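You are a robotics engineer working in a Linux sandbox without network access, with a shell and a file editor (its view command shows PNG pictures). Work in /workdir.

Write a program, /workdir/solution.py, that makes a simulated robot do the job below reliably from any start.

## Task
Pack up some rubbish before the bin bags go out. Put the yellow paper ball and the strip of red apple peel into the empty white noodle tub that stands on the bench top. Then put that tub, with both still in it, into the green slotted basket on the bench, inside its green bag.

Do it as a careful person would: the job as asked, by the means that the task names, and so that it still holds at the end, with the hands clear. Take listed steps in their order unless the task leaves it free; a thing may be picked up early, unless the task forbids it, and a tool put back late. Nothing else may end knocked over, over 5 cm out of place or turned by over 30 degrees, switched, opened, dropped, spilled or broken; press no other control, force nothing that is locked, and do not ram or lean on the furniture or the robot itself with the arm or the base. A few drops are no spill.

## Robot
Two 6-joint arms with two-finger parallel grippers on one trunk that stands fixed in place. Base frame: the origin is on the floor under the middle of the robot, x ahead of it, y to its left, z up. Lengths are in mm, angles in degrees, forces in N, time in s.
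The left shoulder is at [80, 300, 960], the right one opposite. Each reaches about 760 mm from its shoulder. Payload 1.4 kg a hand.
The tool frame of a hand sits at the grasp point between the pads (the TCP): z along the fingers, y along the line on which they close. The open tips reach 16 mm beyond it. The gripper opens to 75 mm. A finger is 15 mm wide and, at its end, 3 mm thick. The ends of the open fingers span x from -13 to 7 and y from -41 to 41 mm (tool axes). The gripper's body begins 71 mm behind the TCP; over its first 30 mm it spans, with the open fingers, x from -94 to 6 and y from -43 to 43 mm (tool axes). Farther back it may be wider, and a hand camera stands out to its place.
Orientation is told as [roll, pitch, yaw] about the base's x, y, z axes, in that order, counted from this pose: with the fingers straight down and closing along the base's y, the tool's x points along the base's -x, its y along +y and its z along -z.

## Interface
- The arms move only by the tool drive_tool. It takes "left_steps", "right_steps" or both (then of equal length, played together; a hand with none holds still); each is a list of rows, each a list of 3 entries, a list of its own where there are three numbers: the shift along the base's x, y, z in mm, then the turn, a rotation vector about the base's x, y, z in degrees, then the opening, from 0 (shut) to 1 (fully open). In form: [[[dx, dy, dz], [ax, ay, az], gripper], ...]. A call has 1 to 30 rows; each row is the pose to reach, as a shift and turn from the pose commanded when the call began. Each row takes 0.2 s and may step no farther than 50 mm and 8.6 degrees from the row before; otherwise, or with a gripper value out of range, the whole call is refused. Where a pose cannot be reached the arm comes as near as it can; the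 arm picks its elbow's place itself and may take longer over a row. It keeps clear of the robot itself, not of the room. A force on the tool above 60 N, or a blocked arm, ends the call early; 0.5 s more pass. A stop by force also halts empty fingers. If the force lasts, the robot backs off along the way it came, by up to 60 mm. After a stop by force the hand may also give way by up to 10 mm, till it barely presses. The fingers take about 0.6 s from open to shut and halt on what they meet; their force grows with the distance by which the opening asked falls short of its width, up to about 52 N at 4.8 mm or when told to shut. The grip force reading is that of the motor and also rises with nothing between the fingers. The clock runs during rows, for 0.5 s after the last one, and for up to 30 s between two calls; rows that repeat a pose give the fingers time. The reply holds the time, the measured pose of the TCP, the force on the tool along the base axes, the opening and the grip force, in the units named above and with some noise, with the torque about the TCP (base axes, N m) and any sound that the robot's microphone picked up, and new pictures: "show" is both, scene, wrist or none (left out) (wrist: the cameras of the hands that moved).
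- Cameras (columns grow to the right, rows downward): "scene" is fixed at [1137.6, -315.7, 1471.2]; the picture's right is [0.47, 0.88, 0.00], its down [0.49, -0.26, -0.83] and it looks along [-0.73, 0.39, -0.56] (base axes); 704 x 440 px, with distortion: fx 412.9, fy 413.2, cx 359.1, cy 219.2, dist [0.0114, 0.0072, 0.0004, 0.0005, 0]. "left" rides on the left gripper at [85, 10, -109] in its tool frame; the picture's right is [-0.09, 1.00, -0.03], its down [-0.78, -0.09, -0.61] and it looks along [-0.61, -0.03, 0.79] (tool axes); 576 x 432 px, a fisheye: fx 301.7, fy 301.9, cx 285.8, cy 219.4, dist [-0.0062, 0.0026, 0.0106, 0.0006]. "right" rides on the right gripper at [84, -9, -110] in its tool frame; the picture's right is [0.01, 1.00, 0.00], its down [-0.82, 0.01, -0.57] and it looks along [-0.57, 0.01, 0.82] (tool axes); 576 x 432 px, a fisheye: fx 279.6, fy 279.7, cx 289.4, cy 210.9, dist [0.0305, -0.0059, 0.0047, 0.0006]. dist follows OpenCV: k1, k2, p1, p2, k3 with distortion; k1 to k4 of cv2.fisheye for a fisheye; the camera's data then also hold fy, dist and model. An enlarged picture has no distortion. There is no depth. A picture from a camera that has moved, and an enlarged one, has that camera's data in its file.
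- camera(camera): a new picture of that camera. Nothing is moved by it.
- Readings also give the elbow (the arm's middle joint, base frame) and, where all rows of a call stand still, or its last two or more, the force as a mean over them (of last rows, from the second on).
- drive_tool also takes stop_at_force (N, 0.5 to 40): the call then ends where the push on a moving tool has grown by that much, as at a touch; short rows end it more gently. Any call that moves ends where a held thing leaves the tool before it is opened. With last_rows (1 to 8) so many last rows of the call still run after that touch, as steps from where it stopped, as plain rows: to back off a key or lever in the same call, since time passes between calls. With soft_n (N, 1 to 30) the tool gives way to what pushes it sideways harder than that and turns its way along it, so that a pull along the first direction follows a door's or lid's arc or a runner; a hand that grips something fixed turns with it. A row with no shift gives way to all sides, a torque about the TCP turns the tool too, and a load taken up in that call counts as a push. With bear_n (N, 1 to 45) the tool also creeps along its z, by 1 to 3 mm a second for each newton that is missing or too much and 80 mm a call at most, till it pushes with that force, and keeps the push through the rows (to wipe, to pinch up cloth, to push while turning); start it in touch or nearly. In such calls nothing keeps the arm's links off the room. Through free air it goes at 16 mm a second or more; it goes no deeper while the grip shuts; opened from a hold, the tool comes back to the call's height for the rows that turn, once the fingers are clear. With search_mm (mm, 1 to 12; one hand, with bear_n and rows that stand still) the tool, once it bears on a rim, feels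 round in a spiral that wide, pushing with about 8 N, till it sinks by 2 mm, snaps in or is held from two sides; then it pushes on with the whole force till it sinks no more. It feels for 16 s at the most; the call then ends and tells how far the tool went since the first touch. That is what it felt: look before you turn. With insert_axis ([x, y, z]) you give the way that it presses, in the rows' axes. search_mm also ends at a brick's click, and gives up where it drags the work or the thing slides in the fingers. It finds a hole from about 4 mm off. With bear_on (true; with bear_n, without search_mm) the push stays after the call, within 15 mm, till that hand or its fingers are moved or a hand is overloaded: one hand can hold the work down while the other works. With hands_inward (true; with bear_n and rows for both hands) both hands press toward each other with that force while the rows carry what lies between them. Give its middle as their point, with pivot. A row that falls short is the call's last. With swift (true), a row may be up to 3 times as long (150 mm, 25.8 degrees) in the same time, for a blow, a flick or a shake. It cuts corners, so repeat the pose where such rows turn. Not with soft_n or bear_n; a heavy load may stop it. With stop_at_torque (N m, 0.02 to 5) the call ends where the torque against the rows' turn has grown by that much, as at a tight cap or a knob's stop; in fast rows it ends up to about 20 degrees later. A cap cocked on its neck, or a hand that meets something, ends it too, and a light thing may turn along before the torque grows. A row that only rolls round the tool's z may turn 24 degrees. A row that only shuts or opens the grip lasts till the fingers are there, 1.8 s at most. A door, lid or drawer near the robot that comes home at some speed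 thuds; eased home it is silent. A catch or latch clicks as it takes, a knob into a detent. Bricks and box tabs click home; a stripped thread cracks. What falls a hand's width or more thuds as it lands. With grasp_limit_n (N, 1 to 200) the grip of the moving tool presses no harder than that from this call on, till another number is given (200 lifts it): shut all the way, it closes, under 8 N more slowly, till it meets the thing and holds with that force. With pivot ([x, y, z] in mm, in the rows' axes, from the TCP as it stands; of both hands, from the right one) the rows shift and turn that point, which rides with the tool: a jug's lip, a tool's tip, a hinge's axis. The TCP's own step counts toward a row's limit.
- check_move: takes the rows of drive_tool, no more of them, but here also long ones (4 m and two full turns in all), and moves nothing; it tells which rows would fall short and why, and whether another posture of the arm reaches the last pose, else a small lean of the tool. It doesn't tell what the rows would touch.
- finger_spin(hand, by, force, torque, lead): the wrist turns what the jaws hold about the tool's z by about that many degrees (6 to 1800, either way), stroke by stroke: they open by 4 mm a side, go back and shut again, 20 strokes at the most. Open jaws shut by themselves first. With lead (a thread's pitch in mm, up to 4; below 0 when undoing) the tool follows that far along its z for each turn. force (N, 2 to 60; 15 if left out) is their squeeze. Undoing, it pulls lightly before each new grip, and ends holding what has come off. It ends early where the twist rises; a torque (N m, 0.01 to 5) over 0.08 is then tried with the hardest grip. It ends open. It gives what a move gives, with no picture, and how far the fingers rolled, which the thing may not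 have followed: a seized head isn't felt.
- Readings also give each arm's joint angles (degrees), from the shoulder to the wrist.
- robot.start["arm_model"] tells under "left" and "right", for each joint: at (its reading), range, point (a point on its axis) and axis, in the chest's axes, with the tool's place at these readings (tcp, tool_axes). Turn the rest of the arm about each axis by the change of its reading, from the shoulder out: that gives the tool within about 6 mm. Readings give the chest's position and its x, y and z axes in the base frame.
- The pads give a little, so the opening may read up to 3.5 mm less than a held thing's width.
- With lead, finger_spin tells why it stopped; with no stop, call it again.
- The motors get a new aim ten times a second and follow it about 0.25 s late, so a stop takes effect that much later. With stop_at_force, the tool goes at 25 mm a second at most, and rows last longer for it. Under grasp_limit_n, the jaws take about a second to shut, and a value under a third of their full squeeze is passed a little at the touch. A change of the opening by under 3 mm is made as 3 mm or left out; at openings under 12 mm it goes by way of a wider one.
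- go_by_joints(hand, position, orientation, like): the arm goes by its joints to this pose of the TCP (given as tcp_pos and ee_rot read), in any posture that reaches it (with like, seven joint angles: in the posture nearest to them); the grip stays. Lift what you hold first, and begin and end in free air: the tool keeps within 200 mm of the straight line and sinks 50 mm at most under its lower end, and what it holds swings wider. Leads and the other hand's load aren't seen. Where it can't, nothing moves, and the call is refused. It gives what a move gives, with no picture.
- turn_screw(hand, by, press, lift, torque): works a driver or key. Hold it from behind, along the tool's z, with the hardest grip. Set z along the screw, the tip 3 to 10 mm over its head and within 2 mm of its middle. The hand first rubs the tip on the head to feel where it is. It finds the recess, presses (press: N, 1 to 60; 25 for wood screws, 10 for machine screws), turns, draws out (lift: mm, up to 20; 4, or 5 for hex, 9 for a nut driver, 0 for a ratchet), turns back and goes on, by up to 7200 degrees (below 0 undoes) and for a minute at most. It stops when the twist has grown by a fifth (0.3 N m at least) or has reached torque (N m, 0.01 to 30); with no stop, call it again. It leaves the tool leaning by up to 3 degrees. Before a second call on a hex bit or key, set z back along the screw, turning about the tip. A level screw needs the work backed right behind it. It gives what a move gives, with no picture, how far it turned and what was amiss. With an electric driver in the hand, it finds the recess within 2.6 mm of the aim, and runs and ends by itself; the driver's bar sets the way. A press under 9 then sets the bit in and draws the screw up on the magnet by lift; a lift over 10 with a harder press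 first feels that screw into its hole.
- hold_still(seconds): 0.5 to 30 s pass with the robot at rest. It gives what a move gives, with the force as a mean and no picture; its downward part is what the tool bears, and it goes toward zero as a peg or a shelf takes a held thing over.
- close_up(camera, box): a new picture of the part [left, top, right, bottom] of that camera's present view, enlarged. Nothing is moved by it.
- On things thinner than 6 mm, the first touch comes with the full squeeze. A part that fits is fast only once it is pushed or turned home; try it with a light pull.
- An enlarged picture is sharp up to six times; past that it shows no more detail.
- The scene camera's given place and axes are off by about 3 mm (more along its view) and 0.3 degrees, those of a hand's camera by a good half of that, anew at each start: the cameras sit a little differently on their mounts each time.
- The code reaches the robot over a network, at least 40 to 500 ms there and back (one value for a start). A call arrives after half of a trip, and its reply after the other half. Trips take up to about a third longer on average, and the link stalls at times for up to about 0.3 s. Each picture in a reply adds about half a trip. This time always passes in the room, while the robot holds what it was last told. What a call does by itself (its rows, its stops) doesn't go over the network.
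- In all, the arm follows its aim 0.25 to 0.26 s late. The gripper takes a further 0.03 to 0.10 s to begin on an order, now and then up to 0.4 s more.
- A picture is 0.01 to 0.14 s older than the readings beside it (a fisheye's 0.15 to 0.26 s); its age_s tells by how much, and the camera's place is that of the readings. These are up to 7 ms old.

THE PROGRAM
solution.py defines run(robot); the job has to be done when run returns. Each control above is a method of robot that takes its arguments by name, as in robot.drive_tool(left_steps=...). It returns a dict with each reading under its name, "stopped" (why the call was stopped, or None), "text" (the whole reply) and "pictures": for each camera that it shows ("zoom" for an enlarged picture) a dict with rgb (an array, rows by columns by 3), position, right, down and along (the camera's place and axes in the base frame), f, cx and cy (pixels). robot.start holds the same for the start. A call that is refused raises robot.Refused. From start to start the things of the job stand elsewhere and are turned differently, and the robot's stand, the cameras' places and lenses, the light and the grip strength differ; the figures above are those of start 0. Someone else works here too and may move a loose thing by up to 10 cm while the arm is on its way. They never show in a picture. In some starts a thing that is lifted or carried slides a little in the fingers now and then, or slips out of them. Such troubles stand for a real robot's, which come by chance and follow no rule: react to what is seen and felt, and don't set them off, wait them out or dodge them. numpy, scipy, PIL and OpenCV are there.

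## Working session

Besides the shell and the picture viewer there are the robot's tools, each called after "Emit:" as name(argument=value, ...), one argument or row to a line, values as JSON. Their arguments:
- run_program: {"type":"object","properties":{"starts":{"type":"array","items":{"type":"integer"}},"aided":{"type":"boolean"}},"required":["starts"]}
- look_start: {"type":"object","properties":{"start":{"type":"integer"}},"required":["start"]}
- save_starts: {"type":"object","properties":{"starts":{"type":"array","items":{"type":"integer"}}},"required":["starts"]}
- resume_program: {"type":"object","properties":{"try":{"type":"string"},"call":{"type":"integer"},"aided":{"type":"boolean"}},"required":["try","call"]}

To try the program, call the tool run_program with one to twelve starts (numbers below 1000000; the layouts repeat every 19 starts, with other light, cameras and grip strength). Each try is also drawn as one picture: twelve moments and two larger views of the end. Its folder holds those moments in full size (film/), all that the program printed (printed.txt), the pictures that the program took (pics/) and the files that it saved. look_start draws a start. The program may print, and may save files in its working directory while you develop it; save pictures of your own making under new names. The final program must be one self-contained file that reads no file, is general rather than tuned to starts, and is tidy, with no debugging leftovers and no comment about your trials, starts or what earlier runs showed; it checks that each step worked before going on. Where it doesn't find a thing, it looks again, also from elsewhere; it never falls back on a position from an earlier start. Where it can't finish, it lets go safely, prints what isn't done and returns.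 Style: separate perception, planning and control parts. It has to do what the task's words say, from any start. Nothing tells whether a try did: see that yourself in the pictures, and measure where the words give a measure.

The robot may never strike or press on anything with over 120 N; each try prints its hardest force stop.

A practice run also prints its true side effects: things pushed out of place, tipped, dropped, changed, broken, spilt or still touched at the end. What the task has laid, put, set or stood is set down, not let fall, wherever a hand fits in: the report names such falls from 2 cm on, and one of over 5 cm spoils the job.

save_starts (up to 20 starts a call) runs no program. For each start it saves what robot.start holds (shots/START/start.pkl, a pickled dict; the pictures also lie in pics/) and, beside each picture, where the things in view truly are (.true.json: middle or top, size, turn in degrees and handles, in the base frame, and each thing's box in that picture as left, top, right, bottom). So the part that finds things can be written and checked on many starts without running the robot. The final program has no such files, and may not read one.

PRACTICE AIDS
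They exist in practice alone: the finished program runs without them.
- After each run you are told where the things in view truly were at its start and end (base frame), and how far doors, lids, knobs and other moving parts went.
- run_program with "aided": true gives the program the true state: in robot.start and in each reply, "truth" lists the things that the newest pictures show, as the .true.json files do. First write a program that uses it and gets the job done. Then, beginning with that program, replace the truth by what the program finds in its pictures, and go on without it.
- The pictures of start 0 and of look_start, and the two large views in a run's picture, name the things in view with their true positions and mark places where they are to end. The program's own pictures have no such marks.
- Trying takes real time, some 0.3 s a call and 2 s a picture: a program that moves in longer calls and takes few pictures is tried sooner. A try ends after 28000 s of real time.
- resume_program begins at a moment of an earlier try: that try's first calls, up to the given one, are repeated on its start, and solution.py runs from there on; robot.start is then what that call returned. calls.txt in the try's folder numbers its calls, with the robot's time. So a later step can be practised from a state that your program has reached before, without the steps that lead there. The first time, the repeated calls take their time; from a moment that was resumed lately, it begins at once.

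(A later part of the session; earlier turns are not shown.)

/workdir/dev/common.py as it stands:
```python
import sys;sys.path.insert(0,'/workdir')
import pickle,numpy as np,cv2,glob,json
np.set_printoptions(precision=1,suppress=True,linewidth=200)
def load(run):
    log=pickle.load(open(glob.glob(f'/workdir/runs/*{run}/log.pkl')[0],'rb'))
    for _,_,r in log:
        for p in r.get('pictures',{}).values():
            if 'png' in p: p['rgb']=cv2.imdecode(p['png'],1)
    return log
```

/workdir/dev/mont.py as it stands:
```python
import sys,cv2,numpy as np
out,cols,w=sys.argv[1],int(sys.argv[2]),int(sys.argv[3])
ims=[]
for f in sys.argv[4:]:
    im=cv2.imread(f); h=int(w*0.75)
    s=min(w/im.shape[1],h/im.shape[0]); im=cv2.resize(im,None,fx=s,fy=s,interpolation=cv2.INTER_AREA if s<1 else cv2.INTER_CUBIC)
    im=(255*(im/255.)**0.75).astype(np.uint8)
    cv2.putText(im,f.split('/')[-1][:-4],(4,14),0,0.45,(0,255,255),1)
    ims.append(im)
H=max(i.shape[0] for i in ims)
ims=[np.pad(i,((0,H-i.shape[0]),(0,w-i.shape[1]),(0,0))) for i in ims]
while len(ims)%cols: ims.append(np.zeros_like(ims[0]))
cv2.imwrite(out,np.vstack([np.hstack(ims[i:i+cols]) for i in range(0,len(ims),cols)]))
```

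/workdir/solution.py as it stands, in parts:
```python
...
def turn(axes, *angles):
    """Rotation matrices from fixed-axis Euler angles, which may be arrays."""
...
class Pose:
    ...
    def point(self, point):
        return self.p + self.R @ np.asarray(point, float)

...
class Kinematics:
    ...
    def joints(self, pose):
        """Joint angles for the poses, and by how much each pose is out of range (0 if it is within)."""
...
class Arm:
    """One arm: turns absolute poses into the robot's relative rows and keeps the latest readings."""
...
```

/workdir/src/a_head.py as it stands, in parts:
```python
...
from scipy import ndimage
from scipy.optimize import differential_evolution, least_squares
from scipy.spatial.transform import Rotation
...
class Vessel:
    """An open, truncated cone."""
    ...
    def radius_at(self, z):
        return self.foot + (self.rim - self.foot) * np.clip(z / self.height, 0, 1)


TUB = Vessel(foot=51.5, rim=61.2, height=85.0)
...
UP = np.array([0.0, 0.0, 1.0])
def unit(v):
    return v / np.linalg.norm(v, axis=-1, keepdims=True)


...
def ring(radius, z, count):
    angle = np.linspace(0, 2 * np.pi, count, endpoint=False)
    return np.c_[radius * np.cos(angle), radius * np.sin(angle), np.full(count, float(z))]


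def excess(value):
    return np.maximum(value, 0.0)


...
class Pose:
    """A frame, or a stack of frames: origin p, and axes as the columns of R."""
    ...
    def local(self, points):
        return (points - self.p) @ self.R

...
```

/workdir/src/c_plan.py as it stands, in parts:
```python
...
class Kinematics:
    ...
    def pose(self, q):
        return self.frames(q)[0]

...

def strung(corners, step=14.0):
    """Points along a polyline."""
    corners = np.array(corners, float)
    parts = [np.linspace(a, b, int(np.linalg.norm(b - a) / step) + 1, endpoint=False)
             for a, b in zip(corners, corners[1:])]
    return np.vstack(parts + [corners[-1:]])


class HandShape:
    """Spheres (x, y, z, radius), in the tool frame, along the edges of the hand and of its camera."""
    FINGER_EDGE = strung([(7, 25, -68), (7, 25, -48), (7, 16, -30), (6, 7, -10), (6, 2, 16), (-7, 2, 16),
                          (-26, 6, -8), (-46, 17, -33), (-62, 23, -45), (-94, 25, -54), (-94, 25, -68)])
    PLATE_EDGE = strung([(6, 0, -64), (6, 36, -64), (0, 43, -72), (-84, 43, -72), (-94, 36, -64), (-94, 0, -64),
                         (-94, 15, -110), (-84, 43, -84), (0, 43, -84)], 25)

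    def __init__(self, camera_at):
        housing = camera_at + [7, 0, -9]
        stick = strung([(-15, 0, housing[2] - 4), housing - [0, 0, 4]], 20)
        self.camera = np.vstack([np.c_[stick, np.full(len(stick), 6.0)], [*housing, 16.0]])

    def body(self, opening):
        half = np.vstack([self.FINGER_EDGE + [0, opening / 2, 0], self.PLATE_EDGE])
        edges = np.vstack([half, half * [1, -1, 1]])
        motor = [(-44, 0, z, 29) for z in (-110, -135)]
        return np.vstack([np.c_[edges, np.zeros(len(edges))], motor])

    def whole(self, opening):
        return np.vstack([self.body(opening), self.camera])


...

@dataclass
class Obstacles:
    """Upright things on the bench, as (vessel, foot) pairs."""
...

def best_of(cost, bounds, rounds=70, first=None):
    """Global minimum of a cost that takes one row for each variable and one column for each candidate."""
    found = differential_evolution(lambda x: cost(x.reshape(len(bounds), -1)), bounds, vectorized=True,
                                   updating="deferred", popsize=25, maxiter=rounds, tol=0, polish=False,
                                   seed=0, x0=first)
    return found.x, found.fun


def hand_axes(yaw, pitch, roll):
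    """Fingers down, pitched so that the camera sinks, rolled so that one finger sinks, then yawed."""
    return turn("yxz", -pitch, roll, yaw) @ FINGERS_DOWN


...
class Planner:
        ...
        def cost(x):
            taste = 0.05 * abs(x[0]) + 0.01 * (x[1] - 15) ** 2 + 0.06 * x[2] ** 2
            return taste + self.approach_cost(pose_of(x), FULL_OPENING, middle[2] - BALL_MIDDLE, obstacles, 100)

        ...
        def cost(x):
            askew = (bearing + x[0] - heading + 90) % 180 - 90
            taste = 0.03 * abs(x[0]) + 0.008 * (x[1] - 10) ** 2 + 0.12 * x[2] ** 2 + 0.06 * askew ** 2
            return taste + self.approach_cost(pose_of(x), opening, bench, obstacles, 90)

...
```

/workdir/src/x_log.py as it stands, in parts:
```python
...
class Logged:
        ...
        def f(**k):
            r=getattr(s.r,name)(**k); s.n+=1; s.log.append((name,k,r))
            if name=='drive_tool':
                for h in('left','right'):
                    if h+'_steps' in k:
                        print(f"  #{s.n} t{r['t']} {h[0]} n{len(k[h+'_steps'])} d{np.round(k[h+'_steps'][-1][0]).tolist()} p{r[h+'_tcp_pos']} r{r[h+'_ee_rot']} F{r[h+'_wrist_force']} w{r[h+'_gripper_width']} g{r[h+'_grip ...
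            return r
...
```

```bash
cd /workdir
cat > src/b_see.py <<'E'

# ---------------------------------------------------------------------------------------------
# Perception
# ---------------------------------------------------------------------------------------------

class View:
    """One picture with its camera's geometry."""

    def __init__(self, picture):
        self.rgb = np.asarray(picture["rgb"])
        self.pose = Pose(np.array(picture["position"], float),
                         np.column_stack([picture["right"], picture["down"], picture["along"]]).astype(float))
        self.focal = np.array([picture["f"], picture.get("fy", picture["f"])], float)
        self.centre = np.array([picture["cx"], picture["cy"]], float)
        self.fisheye = picture.get("model") == "fisheye"
        self.dist = np.array(picture.get("dist", np.zeros(5)), float)
        self.size = np.array(self.rgb.shape[1::-1])

    def project(self, points):
        d = self.pose.local(np.asarray(points, float))
        if self.fisheye:
            off = np.maximum(np.hypot(d[..., :1], d[..., 1:2]), 1e-9)
            angle = np.arctan2(off, d[..., 2:])
            square = np.minimum(angle, 1.3) ** 2
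            flat = d[..., :2] / off * angle * (1 + square * np.polyval(self.dist[3::-1], square))
        else:
            flat = d[..., :2] / np.maximum(d[..., 2:], 1e-3)
            k1, k2, p1, p2, k3 = self.dist
            square = np.minimum((flat ** 2).sum(-1, keepdims=True), 2.0)
            skew = 2 * np.clip(flat @ [p2, p1], -0.1, 0.1)[..., None]
            flat = flat * (np.polyval([k3, k2, k1, 1], square) + skew) + square * [p2, p1]
        return flat * self.focal + self.centre

    def rays(self, pixels):
        flat = (np.asarray(pixels, float) - self.centre) / self.focal
        if self.fisheye:
            seen = np.maximum(np.linalg.norm(flat, axis=-1, keepdims=True), 1e-9)
            angle = seen
            for _ in range(6):
                angle = seen / (1 + angle ** 2 * np.polyval(self.dist[3::-1], angle ** 2))
            d = np.concatenate([flat / seen * np.sin(angle), np.cos(angle)], -1)
        else:
            plain = cv2.undistortPoints(flat.reshape(-1, 1, 2), np.eye(3), self.dist).reshape(flat.shape)
            d = np.concatenate([plain, np.ones_like(plain[..., :1])], -1)
        return unit(d @ self.pose.R.T)

    def at_height(self, pixels, z):
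        """Where the pixels' rays meet a level plane; far away for rays that miss it."""
        rays = self.rays(pixels)
        return self.pose.p + rays * (z - self.pose.p[2]) / np.minimum(rays[..., 2:], -1e-3)

    def shows(self, pixels, margin=2):
        return ((pixels >= margin) & (pixels <= self.size - 1 - margin)).all(-1)

    def pixels_per_mm(self, point):
        d = self.pose.local(point)
        return self.focal[0] / (np.linalg.norm(d) if self.fisheye else max(d[2], 1.0))

E
cat > dev/build.sh <<'E'
cd /workdir; cat src/a_head.py src/b_see.py src/c_plan.py src/d_arm.py src/${1:-e_task}.py $([ "$2" = final ] || echo src/x_log.py) > solution.py
E
sh dev/build.sh e_aided
cat >> dev/common.py <<'E'
def shot(s):
    d=pickle.load(open(f'/workdir/shots/{s}/start.pkl','rb'));T=[]
    for c in('scene','right','left'): T+=json.load(open(f'/workdir/shots/{s}/pics/000_{c}.true.json'))['things']
    return d,truth(T)
def truth(T):
    def g(n,f=lambda t:True):
        c=[t for t in T if t['name']==n and f(t)]
        return min(c,key=lambda t:t['centre'][1]) if c else None
    return dict(ball=g('paper ball',lambda t:t['size']==[60,55,48]),peel=g('apple peel'),tub=g('noodle tub',lambda t:t['centre'][1]<395 or t['centre'][0]>430),basket=g('waste basket',lambda t:t['centre'][1]<410))
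E
cat > dev/col.py <<'E'
from common import *
import solution as S
import matplotlib
E
python3 dev/col.py
```

```text
Traceback (most recent call last):
  File "/workdir/dev/col.py", line 3, in <module>
    import matplotlib
ModuleNotFoundError: No module named 'matplotlib'
```

```bash
cd /workdir && ls src dev && cat > dev/col.py <<'E'
from common import *
import solution as S
rows={k:[] for k in('ball','peel','tan','orange','basket','black','roll')};tiles=[]
for s in range(60):
    d,T=shot(s);v=S.View(d['pictures']['scene']);b=T['tub']['foot_top_z'][0]
    L=np.log(cv2.GaussianBlur(v.rgb.astype('f'),(0,0),.6)+4)
    bk=np.array(T['basket']['centre']);Rz=S.turn('z',T['basket']['yaw']-39)
    def rel(p): return np.array([*(bk+Rz@(np.array(p)-[543,267,0]))[:2],b+p[2]])
    P=dict(ball=T['ball']['centre'],peel=T['peel']['centre'],basket=bk+[0,0,90],black=rel([376,520,235]),roll=rel([650,60,0]))
    if s==0:
        v8=S.View(shot(8)[0]['pictures']['scene']);q=v8.at_height(np.array([[576,287],[452,220.]]),765+15)
        Q=(q-[563,265,765])@S.turn('z',-5).T+[543,267,0];print(Q)
    P['tan']=rel(Q[0]);P['orange']=rel(Q[1])
    def samp(X,r):
        u=v.project(X);n=max(1,int(r*v.pixels_per_mm(np.array(X))));x,y=int(round(u[0])),int(round(u[1]))
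        if not v.shows(u,3): return None
        return L[max(0,y-n):y+n+1,max(0,x-n):x+n+1].reshape(-1,3)
    ref=np.median(samp(P['ball'],90),0)
    for k,X in P.items():
        c=samp(X,dict(ball=30,peel=25,tan=45,orange=45).get(k,60))
        if c is None: continue
        c=c-ref;a=c[:,0]-c[:,1];bb=c[:,2]-c[:,1];m=np.hypot(a,bb);sel=m>0.6*np.percentile(m,98)
        rows[k].append((s,np.median(a[sel]),np.median(bb[sel]),np.median(c[sel,1])))
for k,r in rows.items():
    r=np.array(r);h=np.degrees(np.arctan2(-r[:,2],r[:,1]));m=np.hypot(r[:,1],r[:,2])
    print(k,len(r),'hue',np.percentile(h,[0,5,50,95,100]),'sat*100',100*np.percentile(m,[0,5,50,95,100]),'lum*100',100*np.percentile(r[:,3],[0,5,50,95,100]))
print(np.array([[*shot(s)[0]['pictures']['scene']['position']] for s in range(20,60)]).round().astype(int).tolist())
print([(s,shot(s)[0]['left_tcp_pos']) for s in range(20,60) if np.linalg.norm(np.array(shot(s)[0]['left_tcp_pos'])-shot(s%19)[0]['left_tcp_pos'])>15])
E
python3 dev/col.py
```

```text
dev:
build.sh
col.py
common.py
handview.py
k.py
kin0.py
mont.py
opt.py
ov.py
prof.py
s1.py
t1.py
t2.py
track.py

src:
a_head.py
b_see.py
c_plan.py
d_arm.py
e_aided.py
x_log.py
[[ 957.9 -300.6   15. ]
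 [ 817.1   37.4   15. ]]
ball 60 hue [72.  74.6 81.8 89.  94.5] sat*100 [30.2 32.2 39.9 52.7 62. ] lum*100 [-67.1 -44.6 -11.1   5.9  11.8]
peel 60 hue [ 3.2  7.8 21.6 38.8 43.8] sat*100 [26.  36.9 59.3 88.9 94.8] lum*100 [-136.3 -131.  -107.7  -83.2  -77.3]
tan 12 hue [43.9 48.7 57.2 72.5 74.3] sat*100 [24.9 25.2 27.7 40.2 40.6] lum*100 [-77.1 -75.8 -53.4 -35.9 -35.5]
orange 50 hue [40.9 46.  61.5 71.2 74.4] sat*100 [ 51.7  56.   90.8 133.1 163.7] lum*100 [-81.6 -72.5 -52.6 -39.4 -31. ]
basket 60 hue [108.1 109.4 113.  116.7 122.7] sat*100 [ 57.7  59.8  78.7 101.3 118. ] lum*100 [-43.7 -29.4 -10.5   6.8  14. ]
black 56 hue [123.5 126.2 134.5 141.7 144.7] sat*100 [27.  28.5 35.2 41.3 46.2] lum*100 [-83.  -59.4 -22.7   2.   16.9]
roll 59 hue [107.9 111.9 118.1 123.2 124.7] sat*100 [ 76.   83.7 105.9 143.1 154.3] lum*100 [-36.3 -33.  -20.6 -11.2  -8.3]
[[679, -518, 1643], [698, -892, 1870], [1133, -735, 1638], [913, -746, 1813], [1069, -234, 1574], [1084, -151, 1652], [820, -577, 1493], [151, -314, 1730], [213, 521, 1696], [744, -482, 1629], [620, -485, 1680], [906, -484, 1502], [898, -24, 1762], [560, 565, 1635], [950, -184, 1670], [1317, -321, 1784], [942, -381, 1564], [1038, -773, 1660], [796, -354, 1733], [767, -584, 1518], [1113, -887, 1647], [1076, -287, 1523], [1146, -126, 1560], [1002, -217, 1649], [1095, -551, 1913], [219, 512, 1729], [92, 421, 1719], [992, -202, 1668], [1169, -445, 1849], [1050, -771, 1694], [802, -546, 1526], [923, -75, 1725], [618, 554, 1642], [746, -683, 1917], [696, 482, 1701], [935, -272, 1646], [677, -376, 1721], [564, 592, 1673], [1014, -99, 1708], [1083, 23, 1702]]
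[]
```

```bash
cd /workdir
python3 - <<'E'
s=open('src/c_plan.py').read()
a=s.index("def best_of");b=s.index("def hand_axes")
s=s[:a]+s[b:]
open('src/c_plan.py','w').write(s)
s=open('src/a_head.py').read()
s=s.replace('''@dataclass
class Pose:''','''def best_of(cost, bounds, rounds, crowd=150):
    """Minimise by differential evolution. The cost takes a row for each variable and a column for each candidate."""
    random = np.random.default_rng(0)
    low, high = np.array(bounds, float).T
    x = random.uniform(low, high, (crowd, len(low)))
    x[0] = (low + high) / 2
    value = cost(x.T)
    for done in np.arange(rounds) / rounds:
        leaders = x[random.choice(np.argsort(value)[:max(3, int(crowd * 0.5 * (1 - done) ** 2))], crowd)]
        stride = random.uniform(0.4, 0.9, (crowd, 1))
        trial = x + stride * (leaders - x + x[random.permutation(crowd)] - x[random.permutation(crowd)])
        trial = np.clip(np.where(random.random(x.shape) < 0.9, trial, x), low, high)
        tried = cost(trial.T)
        better = tried < value
        x[better], value[better] = trial[better], tried[better]
    return x[value.argmin()], value.min()


def around(centre, span):
    return list(zip(np.subtract(centre, span), np.add(centre, span)))


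def grid(centre, span, step):
    """Points on a level square about the centre."""
    ticks = np.arange(-span, span + step / 2, step)
    return centre + np.array([(x, y, 0.0) for x in ticks for y in ticks])


@dataclass
class Pose:''').replace("from scipy.optimize import differential_evolution, least_squares","from scipy.optimize import least_squares")
open('src/a_head.py','w').write(s)
E
cat >> src/b_see.py <<'E'
    def sample(self, layer, pixels):
        """The layer's values at the pixels; zero outside the picture."""
        column, row = np.moveaxis(np.rint(np.clip(pixels, 0, self.size - 1)).astype(int), -1, 0)
        return layer[row, column] * self.shows(pixels)

    def log_colour(self, blur):
        return np.log(cv2.GaussianBlur(self.rgb.astype(np.float32), (0, 0), blur) + 4)


class Tint:
    """Hue, colour strength and lightness against the bench's own colour, which takes out the camera's cast.

    Red has a hue of about 15 degrees, orange 55, yellow 85 and the bag's green 115.
    """

    def __init__(self, view, on_bench, span=130):
        colour = view.log_colour(0.8)
        pixels = view.project(grid(on_bench, span, span / 20))
        column, row = np.rint(pixels[view.shows(pixels)]).astype(int).T
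        near = colour[row, column] if len(row) > 50 else colour[::8, ::8].reshape(-1, 3)
        plain = np.ptp(near, axis=1) <= max(0.36, np.percentile(np.ptp(near, axis=1), 15))
        near = near[plain]
        colour -= np.median(near[near[:, 1] >= np.percentile(near[:, 1], 85) - 0.35], axis=0)
        self.chroma = (colour[..., 0] - colour[..., 1]) + 1j * (colour[..., 1] - colour[..., 2])
        self.hue, self.strength, self.lightness = np.angle(self.chroma, deg=True), abs(self.chroma), colour[..., 1]

    def mask(self, hues, strength):
        return (self.hue > hues[0]) & (self.hue < hues[1]) & (self.strength > strength)


class Edges:
    """Edge directions as doubled-angle complex numbers, so that only edges along an outline add up."""

    def __init__(self, view, grain):
        self.view, self.field = view, 0
        colour = view.log_colour(grain)
        grey = colour.mean(-1)
        layers = (grey, 1.2 * (colour[..., 0] - grey), 1.2 * (colour[..., 2] - grey))
        slopes = [(cv2.Sobel(a, cv2.CV_32F, 1, 0) + 1j * cv2.Sobel(a, cv2.CV_32F, 0, 1)) * grain / 8 for a in layers]
        self.field = sum(s * s for s in slopes) / (sum(abs(s) ** 2 for s in slopes) + 0.022 ** 2)

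    def spread(self, pixels):
        """The field, widened so that an outline that is some pixels off still scores."""
        def blurred(sigma):
            return cv2.GaussianBlur(self.field.real, (0, 0), sigma) + 1j * cv2.GaussianBlur(self.field.imag, (0, 0), sigma)

        return blurred(pixels) - 0.6 * blurred(3 * pixels + 2)

    def score(self, layer, points, tangents):
        pixels = self.view.project(points)
        along = (self.view.project(points + tangents) - pixels) @ [1, 1j]
        return -(self.view.sample(layer, pixels) * np.conj(along / (abs(along) + 1e-9)) ** 2).real


def outline(vessel, feet, axes, eye, side_heights):
    """Points and tangents of what a vessel shows to an eye: its rim, its two flanks and the front of its foot."""
    to_eye = eye - feet
    rise = (to_eye * axes).sum(-1, keepdims=True)
    front = to_eye - rise * axes
    distance = np.linalg.norm(front, axis=-1, keepdims=True) + 1e-6
    front, flare = front / distance, (vessel.rim - vessel.foot) / vessel.height
    front, across, axes = front[:, None], np.cross(axes, front)[:, None], np.broadcast_to(axes, feet.shape)[:, None]
    flank = np.arccos(np.clip((vessel.foot + flare * rise) / distance, -1, 1))
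    heights = np.r_[np.full(44, vessel.height), np.zeros(12), side_heights, side_heights]
    angles = np.hstack([np.linspace(-np.pi, np.pi, 44, endpoint=False) + 0 * flank, np.linspace(-0.9, 0.9, 12) * flank,
                        np.repeat([-1, 1], len(side_heights)) * flank])[..., None]
    outward = np.cos(angles) * front + np.sin(angles) * across
    points = feet[:, None] + outward * vessel.radius_at(heights)[:, None] + axes * heights[:, None]
    tangents = np.cos(angles) * across - np.sin(angles) * front
    tangents[:, 56:] = axes + flare * outward[:, 56:]
    return points, tangents


def find_tub(view, near, span, slack=0.0):
    """The upright tub whose outline fits best: its foot, its axis and the share of its outline that is seen.

    slack is by how many degrees the camera's given direction may be off.
    """
    scale = view.pixels_per_mm(near + TUB.height * UP)
    edges = Edges(view, max(0.8, 0.7 * scale))

    def scores(layer, feet, axes):
        return edges.score(layer, *outline(TUB, feet, axes, view.pose.p, np.linspace(10, 75, 7)))

    def placed(x):
        axes = unit(np.stack([np.radians(x[3]), np.radians(x[4]), np.ones_like(x[3])], -1))
        return x[:3].T - axes * TUB.height, axes

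    rough, middling, fine = (edges.spread(max(0.5, mm * scale)) for mm in (2.5, 1.2, 0.4))
    feet = np.vstack([grid(near + dz * UP, span, 4) for dz in ((-12, 0, 12) if slack else (0,))])
    rating = np.concatenate([scores(rough, part, UP).mean(-1) for part in np.array_split(feet, len(feet) // 3000 + 1)])
    fits = []
    for _ in range(3):
        foot = feet[rating.argmax()]
        rating[np.linalg.norm(feet - foot, axis=1) < 20] = -1
        x = np.r_[foot + TUB.height * UP, 0, 0]
        for layer, part in ((middling, 1), (fine, 0.3)):
            x, value = best_of(lambda x: -scores(layer, *placed(x)).mean(-1),
                               around(x, part * np.array([12, 12, 12, slack, slack])), 25, 60)
        fits.append((value, x))
    foot, axis = placed(min(fits, key=lambda fit: fit[0])[1])
    return foot, axis, (scores(edges.field, foot[None], axis[None]) > 0.25).mean()

E
sh dev/build.sh e_aided
cat > dev/tub1.py <<'E'
from common import *
import solution as S,time
t=time.time();o=[]
for s in range(60):
    d,T=shot(s);v=S.View(d['pictures']['scene']);b=T['tub']['foot_top_z'][0];tr=np.array(T['tub']['centre'][:2]+[b])
    f,a,q=S.find_tub(v,np.array([520,0,760.]),320)
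    g=v.at_height(v.project(f+[0,0,60]),b+60)-[0,0,60]
    o.append((s,np.linalg.norm(g-tr),(f-tr)[2],100*q))
o=np.array(o);print(o[np.argsort(-o[:,1])[:8]],o[np.argsort(o[:,3])[:5]],np.percentile(o[:,1:],[5,50,95],axis=0),(time.time()-t)/60)
E
python3 dev/tub1.py
```

```text
[[ 40.   14.8  13.9  91.4]
 [ 17.   13.8   2.3  91.4]
 [ 36.   12.3  10.   88.6]
 [  1.   12.    3.4  95.7]
 [  8.   12.   -6.6  98.6]
 [ 52.   10.  -11.2  91.4]
 [  5.    9.9  10.5  94.3]
 [ 15.    9.8  10.7  94.3]] [[ 57.    4.  -10.   74.3]
 [ 28.    3.9 -21.   77.1]
 [ 21.    4.   -1.2  77.1]
 [ 10.    6.4  -3.2  78.6]
 [ 38.    9.    0.7  78.6]] [[  1.6 -10.1  78.5]
 [  6.4  -0.9  90. ]
 [ 12.   10.5  95.8]] 0.7563104073206584
```

```bash
cd /workdir && cat > dev/tub2.py <<'E'
from common import *
import solution as S,time
ims=[]
for d in sorted(glob.glob('runs/00[45]*')):
    log=load(d[5:]);print(d)
    for i,(n,k,r) in enumerate(log):
        if n=='drive_tool': last=r
        if n!='camera' or k['camera']=='scene':continue
        T=truth(r['truth']);h=k['camera']
        if not T['tub'] or T['tub']['tilt']>1: continue
        b=T['tub']['foot_top_z'][0];tr=np.array(T['tub']['centre'][:2]+[b])
        P=np.array(last[h+'_tcp_pos'])
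        if b>775 or (h=='right' and (np.linalg.norm((P-tr)[:2])>70 or P[2]<b+100)): continue
        v=S.View(r['pictures'][h]);t=time.time()
        f,a,q=S.find_tub(v,tr+[30,-40,3],130,7)
        print('  ',i,h[0],(f+85*a-tr-[0,0,85]),np.degrees(a[:2]),int(q*100),end='')
    print()
E
python3 dev/tub2.py
```

```text
runs/004_start0
   4 l [-14.   13.4 -16.9] [ 3.7 -2.2] 95   24 r [-0.5  3.6  0.2] [ 0.6 -1.1] 80   31 r [ 0.7  3.3 -0.2] [-0.  -1.5] 91   47 r [-4.   2.8  0.1] [ 1.4 -1. ] 98   54 r [-3.   1.1  0.1] [ 0.9 -1.4] 100   58 l [-3.2 -1.  -1.6] [ 0.1 -1.8] 100   61 l [-2.4 -4.2 -2.4] [-0.3 -2.6] 94   63 l [-2.2 -2.9 -2.4] [-0.9 -1.9] 91
runs/005_start1
   4 l [-19.8  -8.2 -19.5] [ 5.1 -0.1] 75   21 r [ 1.6 -6.  -5.4] [3.  3.4] 55   28 r [ 2.  -6.2 -4.9] [1.6 4.3] 72   40 r [ 4.3 -9.  -3.9] [0.9 3.8] 77   47 r [ 5.5 -7.9 -3.7] [1.1 2.7] 81   51 l [-3.6 10.1 -6.9] [ 4.5 -1. ] 60   53 l [-0.2  9.4 -7.5] [ 3.4 -0.3] 81   55 l [ 1.4 10.7 -5.6] [4.9 0.6] 82
runs/005_start10
   4 l [ 26.9 -18.3  10.6] [-1.1  5.4] 94   21 r [-1.4  2.7 -2.3] [-0.4  0.3] 91   28 r [1.4 2.3 1.2] [-0.8  0.1] 97   40 r [ 4.3  1.8 -1.1] [0.3 0.7] 74   47 r [ 4.6  2.  -0.1] [0.1 0.9] 75   51 l [-3.9 -5.  -2.4] [1.8 2. ] 64   53 l [-3.8 -0.6 -3.4] [0.8 3.4] 97   55 l [-1.8  2.6 -3.8] [0.5 3.7] 92
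runs/005_start11
   4 l [ 6.8 -1.8  2.6] [-1.6 -1.3] 95   21 r [-3.1  9.6 11.8] [-0.8 -2.2] 74   28 r [ 0.1  9.1 17.8] [-1.  -3.1] 77   40 r [ 1.   8.1 10.1] [-0.9 -2.7] 78   47 r [-1.7  7.9 11.6] [-1.8 -2.1] 80   51 l [ 7.3 -7.8  3.2] [-2.5  1.4] 85   53 l [ 4.9 -8.5  3.4] [-2.5  1.5] 94   55 l [ 5.1 -7.   2.8] [-2.5  1.3] 91   57 l [ 5.6 -6.3  3.5] [-2.8  1. ] 91
runs/005_start13
   4 l [-16.2 -23.1 -18.3] [3.5 4.6] 97   21 r [ 1.4 -1.7 -0.5] [0.8 0.3] 90   28 r [ 1.5 -0.8  0.6] [-0.   1.1] 100   40 r [ 6.8 -2.7  2. ] [ 0.1 -1.1] 78   47 r [ 6.6 -2.   4.3] [ 0.1 -1. ] 78   51 l [-5.9  1.3 -3.6] [5.7 3.3] 98   53 l [-1.9  4.4 -4.4] [4.9 3.1] 94   55 l [ 0.4  3.3 -2.4] [4.8 2. ] 91   57 l [ 1.5  3.6 -2.6] [5. 2.] 92
runs/005_start7
   4 l [-14.5  -1.   -5.7] [3.3 0.3] 95   21 r [-2.1 -0.3  1. ] [ 2.8 -0.4] 80   28 r [-0.5 -1.4  1. ] [ 3.3 -0.6] 92   40 r [2.  2.4 2.9] [-0.2 -1.9] 98   47 r [1.  0.9 2.5] [-1.1 -1.1] 98   51 l [-2.9 -2.8 -0.4] [2.9 1. ] 54   53 l [-2.6 -2.   0.8] [0.7 0.9] 81   55 l [-3.  -0.3  2. ] [1.7 0.6] 82   57 l [-1.7 -1.8  1.6] [3.4 2.1] 87
runs/005_start9
   4 l [ 5.8 13.5 -3.3] [ 2.1 -1.3] 94   21 r [-2.1 15.4  6.1] [-3.3 -3.2] 77   28 r [-0.7 12.4  8.8] [-2.2 -2.6] 78   40 r [-2.7 10.5  5.5] [-0.5 -2.3] 82   47 r [-2.8  8.5  4.9] [-0.6 -1.5] 84   51 l [-0.6 -3.4 -0.7] [-2.6 -0.2] 95   53 l [ 0.5 -0.2  2.1] [ 0.3 -1.8] 87   55 l [-0.9 -1.8  0.5] [-0.1 -1.1] 90
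```

```bash
cd /workdir && cat > dev/cal1.py <<'E'
from common import *
import solution as S,time
from scipy.optimize import least_squares
for d in sorted(glob.glob('runs/00[45]*')):
    log=load(d[5:]);print(d)
    class Rb: start=log[0][2]
    A=S.Arm(Rb,'left');obs=[];held=None;later=[]
    for i,(n,k,r) in enumerate(log):
        if n=='drive_tool': A.reading=r
        if n!='camera' or k['camera']!='left':continue
        T=truth(r['truth']);b=truth(log[0][2]['truth'])['tub']['foot_top_z'][0];c=np.array(T['tub']['centre'])
        v=S.View(r['pictures']['left']);q=A.kin.joints(A.pose)[0]
        if held is None:
            f,a,_=S.find_tub(v,c-[0,0,43],30,7);m=(A.pose.local(f+42.5*a),a@A.pose.R)
            if c[2]>b+60: held=m
            else: obs.append((q,m,c))
        if held is not None and A.width<8: later.append((q,held,c))
    def res(x,o):
        q,m,c=o;P=A.kin.pose(q+x);return P.point(m[0])-c,np.degrees(P.R@m[1])[:2]
    x=least_squares(lambda x:np.concatenate([x/[1,1,1.5,2.5,2.5,2.5]]+[np.r_[res(x,o)[0]/(2+np.linalg.norm(o[1][0])*.015),res(x,o)[1]/1] for o in obs]),np.zeros(6)).x
    e0=res(0,obs[-1])[0]
    print('  x',x,'e0',e0,'fitres',[res(x,o)[0].round().astype(int).tolist() for o in obs])
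    print('  raw',*[res(0,o)[0].round().astype(int) for o in later])
    print('  off',*[(res(0,o)[0]-e0).round().astype(int) for o in later])
    print('  cal',*[res(x,o)[0].round().astype(int) for o in later])
E
python3 dev/cal1.py
```

```text
runs/004_start0
  x [ 1.  -0.4  0.2 -0.2  1.6 -0.3] e0 [-0.3 -2.  -2. ] fitres [[-2, -1, -17], [-1, 0, 0], [0, -2, 0], [1, 0, 0], [2, 0, 1]]
  raw [-1 -2 -1] [ 1  2 -7] [-1  1 -4] [-2  1 -2] [-1  1  0]
  off [0 0 1] [ 1  4 -5] [-1  3 -2] [-2  3  0] [-1  3  2]
  cal [2 0 1] [ 0  4 -3] [ 0  3 -1] [-1  3  1] [0 4 2]
runs/005_start1
  x [-1.7 -1.5  1.3 -2.8 -2.3 -2.5] e0 [ 1.1 10.5 -7.9] fitres [[5, -4, -10], [1, 0, 0], [2, -1, 0], [1, 0, 2], [4, 0, 0]]
  raw [ 0 10 -7] [  2   2 -11] [-4 -2 -6] [-3  0 -5] [-2  1 -6]
  off [-1  0  1] [ 0 -8 -4] [ -5 -13   2] [ -4 -11   3] [ -3 -10   2]
  cal [3 0 1] [ 6 -6  0] [  4 -11   4] [ 6 -8  3] [ 7 -7  3]
runs/005_start10
  x [-0.7  0.1 -0.4  0.9 -1.6  3.8] e0 [-1.   0.3 -5.1] fitres [[5, -9, -10], [-1, 0, 2], [-1, 0, 0], [1, 1, 0], [1, 1, -1]]
  raw [-1  0 -3] [ 3  2 -5] [ 2  3 -4] [ 2  1 -3] [ 1  1 -3]
  off [0 0 2] [4 2 0] [3 3 1] [3 1 2] [2 0 2]
  cal [1 1 1] [ 3  6 -1] [ 3  7 -1] [ 2  5 -1] [ 2  5 -1]
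runs/005_start11
  x [ 0.5  0.4 -0.5  2.2  0.1 -1. ] e0 [ 7.8 -7.2  1.7] fitres [[-8, 3, -6], [-2, 0, 1], [-1, -1, 0], [0, 0, 0], [1, 1, -1]]
  raw [ 7 -7  3] [6 1 7] [7 2 3] [7 2 2] [7 3 2]
  off [-1  0  2] [-1  8  5] [-1  9  1] [ 0 10  0] [ 0 10  1]
  cal [0 1 1] [-3  5  1] [-3  5  0] [-3  5 -1] [-3  5  0]
runs/005_start13
  x [-2.2 -1.8  1.  -2.4 -3.2  2.4] e0 [-2.1  2.  -2.9] fitres [[-8, -3, -20], [1, 0, -1], [2, 1, -1], [3, -1, 1], [3, -1, 0]]
  raw [-2  1 -2] [ 3 -9 -7] [ 1 -9 -5] [-1 -9 -4] [-2 -9 -5]
  off [ 0 -1  1] [  5 -11  -4] [  3 -11  -2] [  1 -11  -2] [  0 -11  -2]
  cal [ 3 -1  1] [  4 -10   0] [ 5 -9  2] [  5 -10   3] [ 5 -9  3]
runs/005_start7
  x [-0.3 -0.5  0.7 -1.5 -1.3  1.3] e0 [-4.5 -3.6 -0.1] fitres [[-9, 10, -10], [4, -2, -1], [3, -1, 0], [0, 1, 2], [1, -3, 0]]
  raw [-4 -2  1] [ 1 -4 -4] [ 0 -6 -3] [-1 -5 -3] [ 0 -5 -3]
  off [1 1 1] [ 5 -1 -4] [ 4 -2 -3] [ 4 -2 -3] [ 4 -2 -3]
  cal [ 1 -2  1] [ 4 -1 -3] [ 3 -2 -2] [ 2 -2 -2] [ 3 -2 -2]
runs/005_start9
  x [ 0.4 -0.1  0.4 -0.5  1.   0.7] e0 [-1.6 -1.9 -0.3] fitres [[4, 9, -3], [2, -4, -1], [1, 1, 1], [0, 0, 1], [-1, -1, 0]]
  raw [ 0 -6  1] [ 3 -1 -2] [ 3 -3 -2] [ 1 -4 -1] [ 2 -4 -1]
  off [ 1 -4  1] [ 5  1 -2] [ 4 -1 -1] [ 3 -2 -1] [ 3 -2 -1]
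  cal [ 0 -5  1] [ 4 -2 -2] [ 3 -4 -2] [ 1 -4 -2] [ 1 -5 -2]
```

```bash
cd /workdir
cat >> src/b_see.py <<'E'

BAG_HUES, BAG_STRENGTH = (100, 125), 0.45
BAG_PROFILE = ((0, 71), (40, 77), (85, 84), (120, 102), (160, 113), (195, 119), (220, 108))


def bag_green(view, on_bench):
    green = Tint(view, on_bench, 220).mask(BAG_HUES, BAG_STRENGTH).astype(np.uint8)
    size = int(9 * view.pixels_per_mm(on_bench)) | 1
    return cv2.morphologyEx(green, cv2.MORPH_CLOSE, np.ones((size, size), np.uint8)).astype(np.float32)


def find_basket(view, near, span):
    """The foot of the basket whose green silhouette fits best, and how well it does (0 to 1)."""
    scale = view.pixels_per_mm(near + 100 * UP)
    green = cv2.GaussianBlur(bag_green(view, near), (0, 0), 3 * scale)
    body = np.vstack([ring(radius, z, 32) for z, radius in BAG_PROFILE])
    feet = grid(near, span, 12)
    foot = feet[view.sample(green, view.project(feet[:, None] + body[::3])).mean(-1).argmax()]
    for reach in (36, 9):
        hull = cv2.convexHull(view.project(foot + body).astype(np.float32), returnPoints=False).ravel()
        border = strung(body[np.r_[hull, hull[0]]], 10)
        outward = unit(border - 115 * UP) * 7
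        feet = grid(foot, reach, reach / 12)[:, None]
        fit = (view.sample(green, view.project(feet + border - outward))
               - view.sample(green, view.project(feet + border + outward))).mean(-1)
        foot = feet[fit.argmax(), 0]
    return foot, fit.max()


def refine_basket(view, foot):
    scale = view.pixels_per_mm(foot)
    edges = Edges(view, max(0.8, 0.9 * scale))
    feet = grid(foot, 10, 1)
    s = edges.score(edges.spread(1.2 * scale), *outline(Vessel(71,103.5,207), feet, UP, view.pose.p, np.linspace(8, 80, 12)))
    return feet[s.mean(-1).argmax()], feet[s[:,44:].mean(-1).argmax()], feet[s[:,:44].mean(-1).argmax()]

E
python3 - <<'E'
s=open('src/c_plan.py').read()
a=s.index("def strung");b=s.index("class HandShape");t=s[a:b]
open('src/c_plan.py','w').write(s[:a]+s[b:])
s=open('src/a_head.py').read()
open('src/a_head.py','w').write(s.replace("def excess",t+"def excess"))
E
sh dev/build.sh e_aided
cat > dev/bas1.py <<'E'
from common import *
import solution as S,time
o=[]
for s in range(60):
    d,T=shot(s);v=S.View(d['pictures']['scene']);b=T['tub']['foot_top_z'][0];tr=np.array(T['tub']['centre'][:2]+[b]);bt=np.array(T['basket']['centre'][:2]+[b])
    f,a,q=S.find_tub(v,tr,20);g=v.at_height(v.project(f+[0,0,60]),b+60)-[0,0,60]-tr
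    f,q=S.find_basket(v,np.array([520,100,b]),400)
    o.append((s,100*q,*(f-bt-g)[:2],*(f-bt)[:2],*np.ravel([(x-bt-g)[:2] for x in S.refine_basket(v,f)])))
o=np.array(o);print(o[np.argsort(-np.hypot(o[:,2],o[:,3]))[:6]]);print(o[:,1].min(),o.mean(0),o.std(0),sep='\n')
E
python3 dev/bas1.py
```

```text
[[  13.    24.5 -102.1   92.  -107.2   92.8 -112.1   89.  -111.1   88.  -112.1   92. ]
 [  37.    18.4  -50.   104.   -57.5  105.2  -42.   109.   -52.   114.   -42.   110. ]
 [  51.    31.   -10.1   37.8   -6.    41.8   -5.1   41.8   -1.1   40.8  -16.1   29.8]
 [  39.    36.5   -1.1   37.8    3.5   46.    -8.1   31.8   -8.1   31.8   -8.1   31.8]
 [  40.    39.9  -10.4   34.7  -17.    48.    -8.4   24.7   -7.4   24.7  -14.4   41.7]
 [  19.    32.1    6.8   34.7    0.8   33.8   -0.2   25.7   -0.2   24.7   10.8   44.7]]
18.444379806518555
[29.5 52.  -7.8 14.3 -9.3 15.8 -7.1 14.7 -6.2 14.1 -9.8 16.9]
[17.3 13.  14.  19.4 15.5 19.7 15.2 17.8 15.7 19.  15.2 17.7]
```

```bash
cd /workdir && cat > dev/bas2.py <<'E'
from common import *
import solution as S
ims=[]
for s in map(int,sys.argv[1:]):
    d,T=shot(s);v=S.View(d['pictures']['scene']);b=T['tub']['foot_top_z'][0];bt=np.array(T['basket']['centre'][:2]+[b])
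    near=np.array([520,100,b]);g=S.bag_green(v,near);f,q=S.find_basket(v,near,400)
    c=v.project(bt+[0,0,115]);k=1.0/v.pixels_per_mm(bt);M=np.array([[k,0,200-k*c[0]],[0,k,200-k*c[1]]])
    im=cv2.warpAffine(v.rgb[:,:,::-1].copy(),M,(400,400),flags=cv2.INTER_CUBIC);g=cv2.warpAffine(g,M,(400,400))
    cv2.drawContours(im,cv2.findContours((g>.5).astype(np.uint8),cv2.RETR_LIST,1)[0],-1,(255,0,255))
    body=np.vstack([S.ring(r,z,32) for z,r in S.BAG_PROFILE])
    for p,col in((bt,(0,0,255)),(f,(255,255,0))):
        cv2.polylines(im,[cv2.convexHull((v.project(p+body)*k+M[:,2]).astype(np.int32))],True,col)
    ims.append(im)
cv2.imwrite('view/a.png',np.vstack([np.hstack(ims[i:i+4]) for i in range(0,len(ims),4)]))
E
python3 dev/bas2.py 13 37 51 39 40 19 10 2
```

```text
(no output)
```

View /workdir/view/a.png

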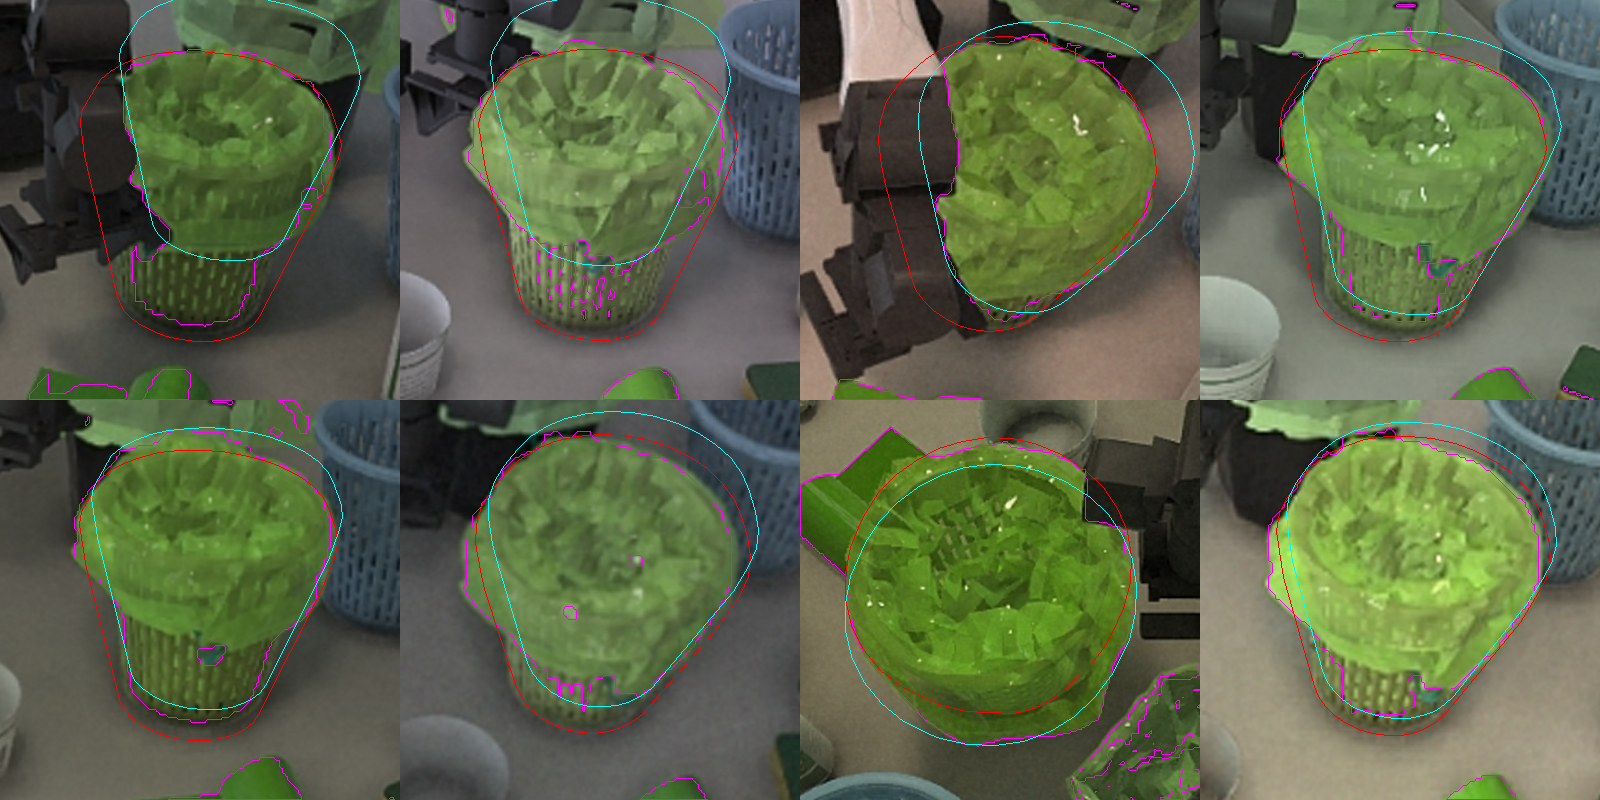

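```bash
cd /workdir && python3 - <<'E'
s=open('src/b_see.py').read()
s=s.replace("((0, 71), (40, 77), (85, 84), (120, 102), (160, 113), (195, 119), (220, 108))","((105, 88), (135, 104), (165, 114), (195, 116), (218, 106))").replace("unit(border - 115 * UP)","unit(border - 165 * UP)").replace("(100, 125), 0.45","(100, 125), 0.42")
open('src/b_see.py','w').write(s)
E
sh dev/build.sh e_aided
cat > dev/bas3.py <<'E'
from common import *
import solution as S,time
# mean edge response around the true basket, by radius
acc={}
def add(v,bt):
    sc=v.pixels_per_mm(bt);e=S.Edges(v,max(.8,.9*sc));o=[]
    for dr in range(-16,17,2):
        s=e.score(e.field,*S.outline(S.Vessel(70+dr,100+dr,207),bt[None],S.UP,v.pose.p,np.linspace(12,80,12)))[0]
        o.append([s[16:29].mean(),np.r_[s[:6],s[39:44]].mean(),np.r_[s[8:15],s[30:37]].mean(),s[44:56].mean(),s[56:].mean()])
    return np.array(o)
A=[];B=[]
for s in range(60):
    d,T=shot(s);v=S.View(d['pictures']['scene']);b=T['tub']['foot_top_z'][0];tr=np.array(T['tub']['centre'][:2]+[b]);bt=np.array(T['basket']['centre'][:2]+[b])
    f,a,q=S.find_tub(v,tr,20);g=v.at_height(v.project(f+[0,0,60]),b+60)-[0,0,60]-tr
    A.append(add(v,bt+g))
    if s in(0,1,7,9,10,11,13):
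        log=load(f'00[45]_start{s}');z=[r for n,k,r in log if n=='close_up'][0]
        B.append(add(S.View(z['pictures']['zoom']),bt+g))
print(list(range(-16,17,2)));print('rim near, far, side, foot, flanks');print((100*np.mean(A,0)).T.round().astype(int));print((100*np.mean(B,0)).T.round().astype(int))
E
python3 dev/bas3.py; python3 dev/bas1.py; python3 dev/mont.py view/a.png 4 420 $(for s in 1 7 10 11; do ls runs/005_start$s/pics/*zoom.png | head -1; done) $(for s in 1 7 10 11; do ls runs/005_start$s/pics/*left.png | sed -n 2p; done)
```

```text
[-16, -14, -12, -10, -8, -6, -4, -2, 0, 2, 4, 6, 8, 10, 12, 14, 16]
rim near, far, side, foot, flanks
[[ 7 11 16 19 23 22 22 21 18 14 14 15 13 13 13 10  8]
 [-5 -5 -4 -1 -1  4  7 11 15 20 24 28 33 36 43 48 52]
 [ 5  5 13 17 17 15 15 18 25 36 43 47 47 48 51 52 49]
 [27 32 42 54 64 68 67 64 59 56 57 62 64 64 64 61 57]
 [14 14 15 17 28 38 51 61 60 51 39 30 28 27 27 27 27]]
[[ 1 -2  2  7 19 33 21  9 12 13 22 18 17  9 10 17 11]
 [-5 -2 -1  0  1 12 17 15 14 27 28 17 16 34 36 26 23]
 [ 7  8 21 21 10 17 11  8 14 24 31 32 26 29 33 39 31]
 [21 20 16 28 38 45 44 65 63 64 65 56 45 34 32 21 20]
 [30 32 44 37 40 40 48 53 41 19  9 11  8  8 10 18  8]]
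[[ 52.   47.6  -7.   27.1   2.   22.8   1.   18.1   0.   19.1   0.   36.1]
 [ 28.   41.2  -6.1  25.3  -6.8  20.8  -4.1  17.3 -16.1  35.3   2.9  15.3]
 [  4.   62.5  -0.5 -13.2  -5.5  -9.2   1.5  -3.2   9.5 -17.2   2.5  -3.2]
 [ 45.   49.1  -8.9   6.9  -5.2   7.5 -15.9  -3.1 -14.9  -3.1   0.1  15.9]
 [  8.   62.7 -10.2  -4.4  -2.8   5.   -0.2   5.6  -0.2   4.6  -5.2   4.6]
 [ 24.   65.2   7.4  -7.7   6.8  -5.5  -2.6   2.3  -2.6   2.3   6.4   0.3]]
40.917030334472656
[29.5 64.2 -1.9 -0.6 -3.4  1.  -3.3  5.9 -2.2  3.7 -4.4  6.6]
[17.3  9.3  3.8  6.6  5.1  7.3  5.1  4.7  5.4  7.2  6.4  6.3]
```

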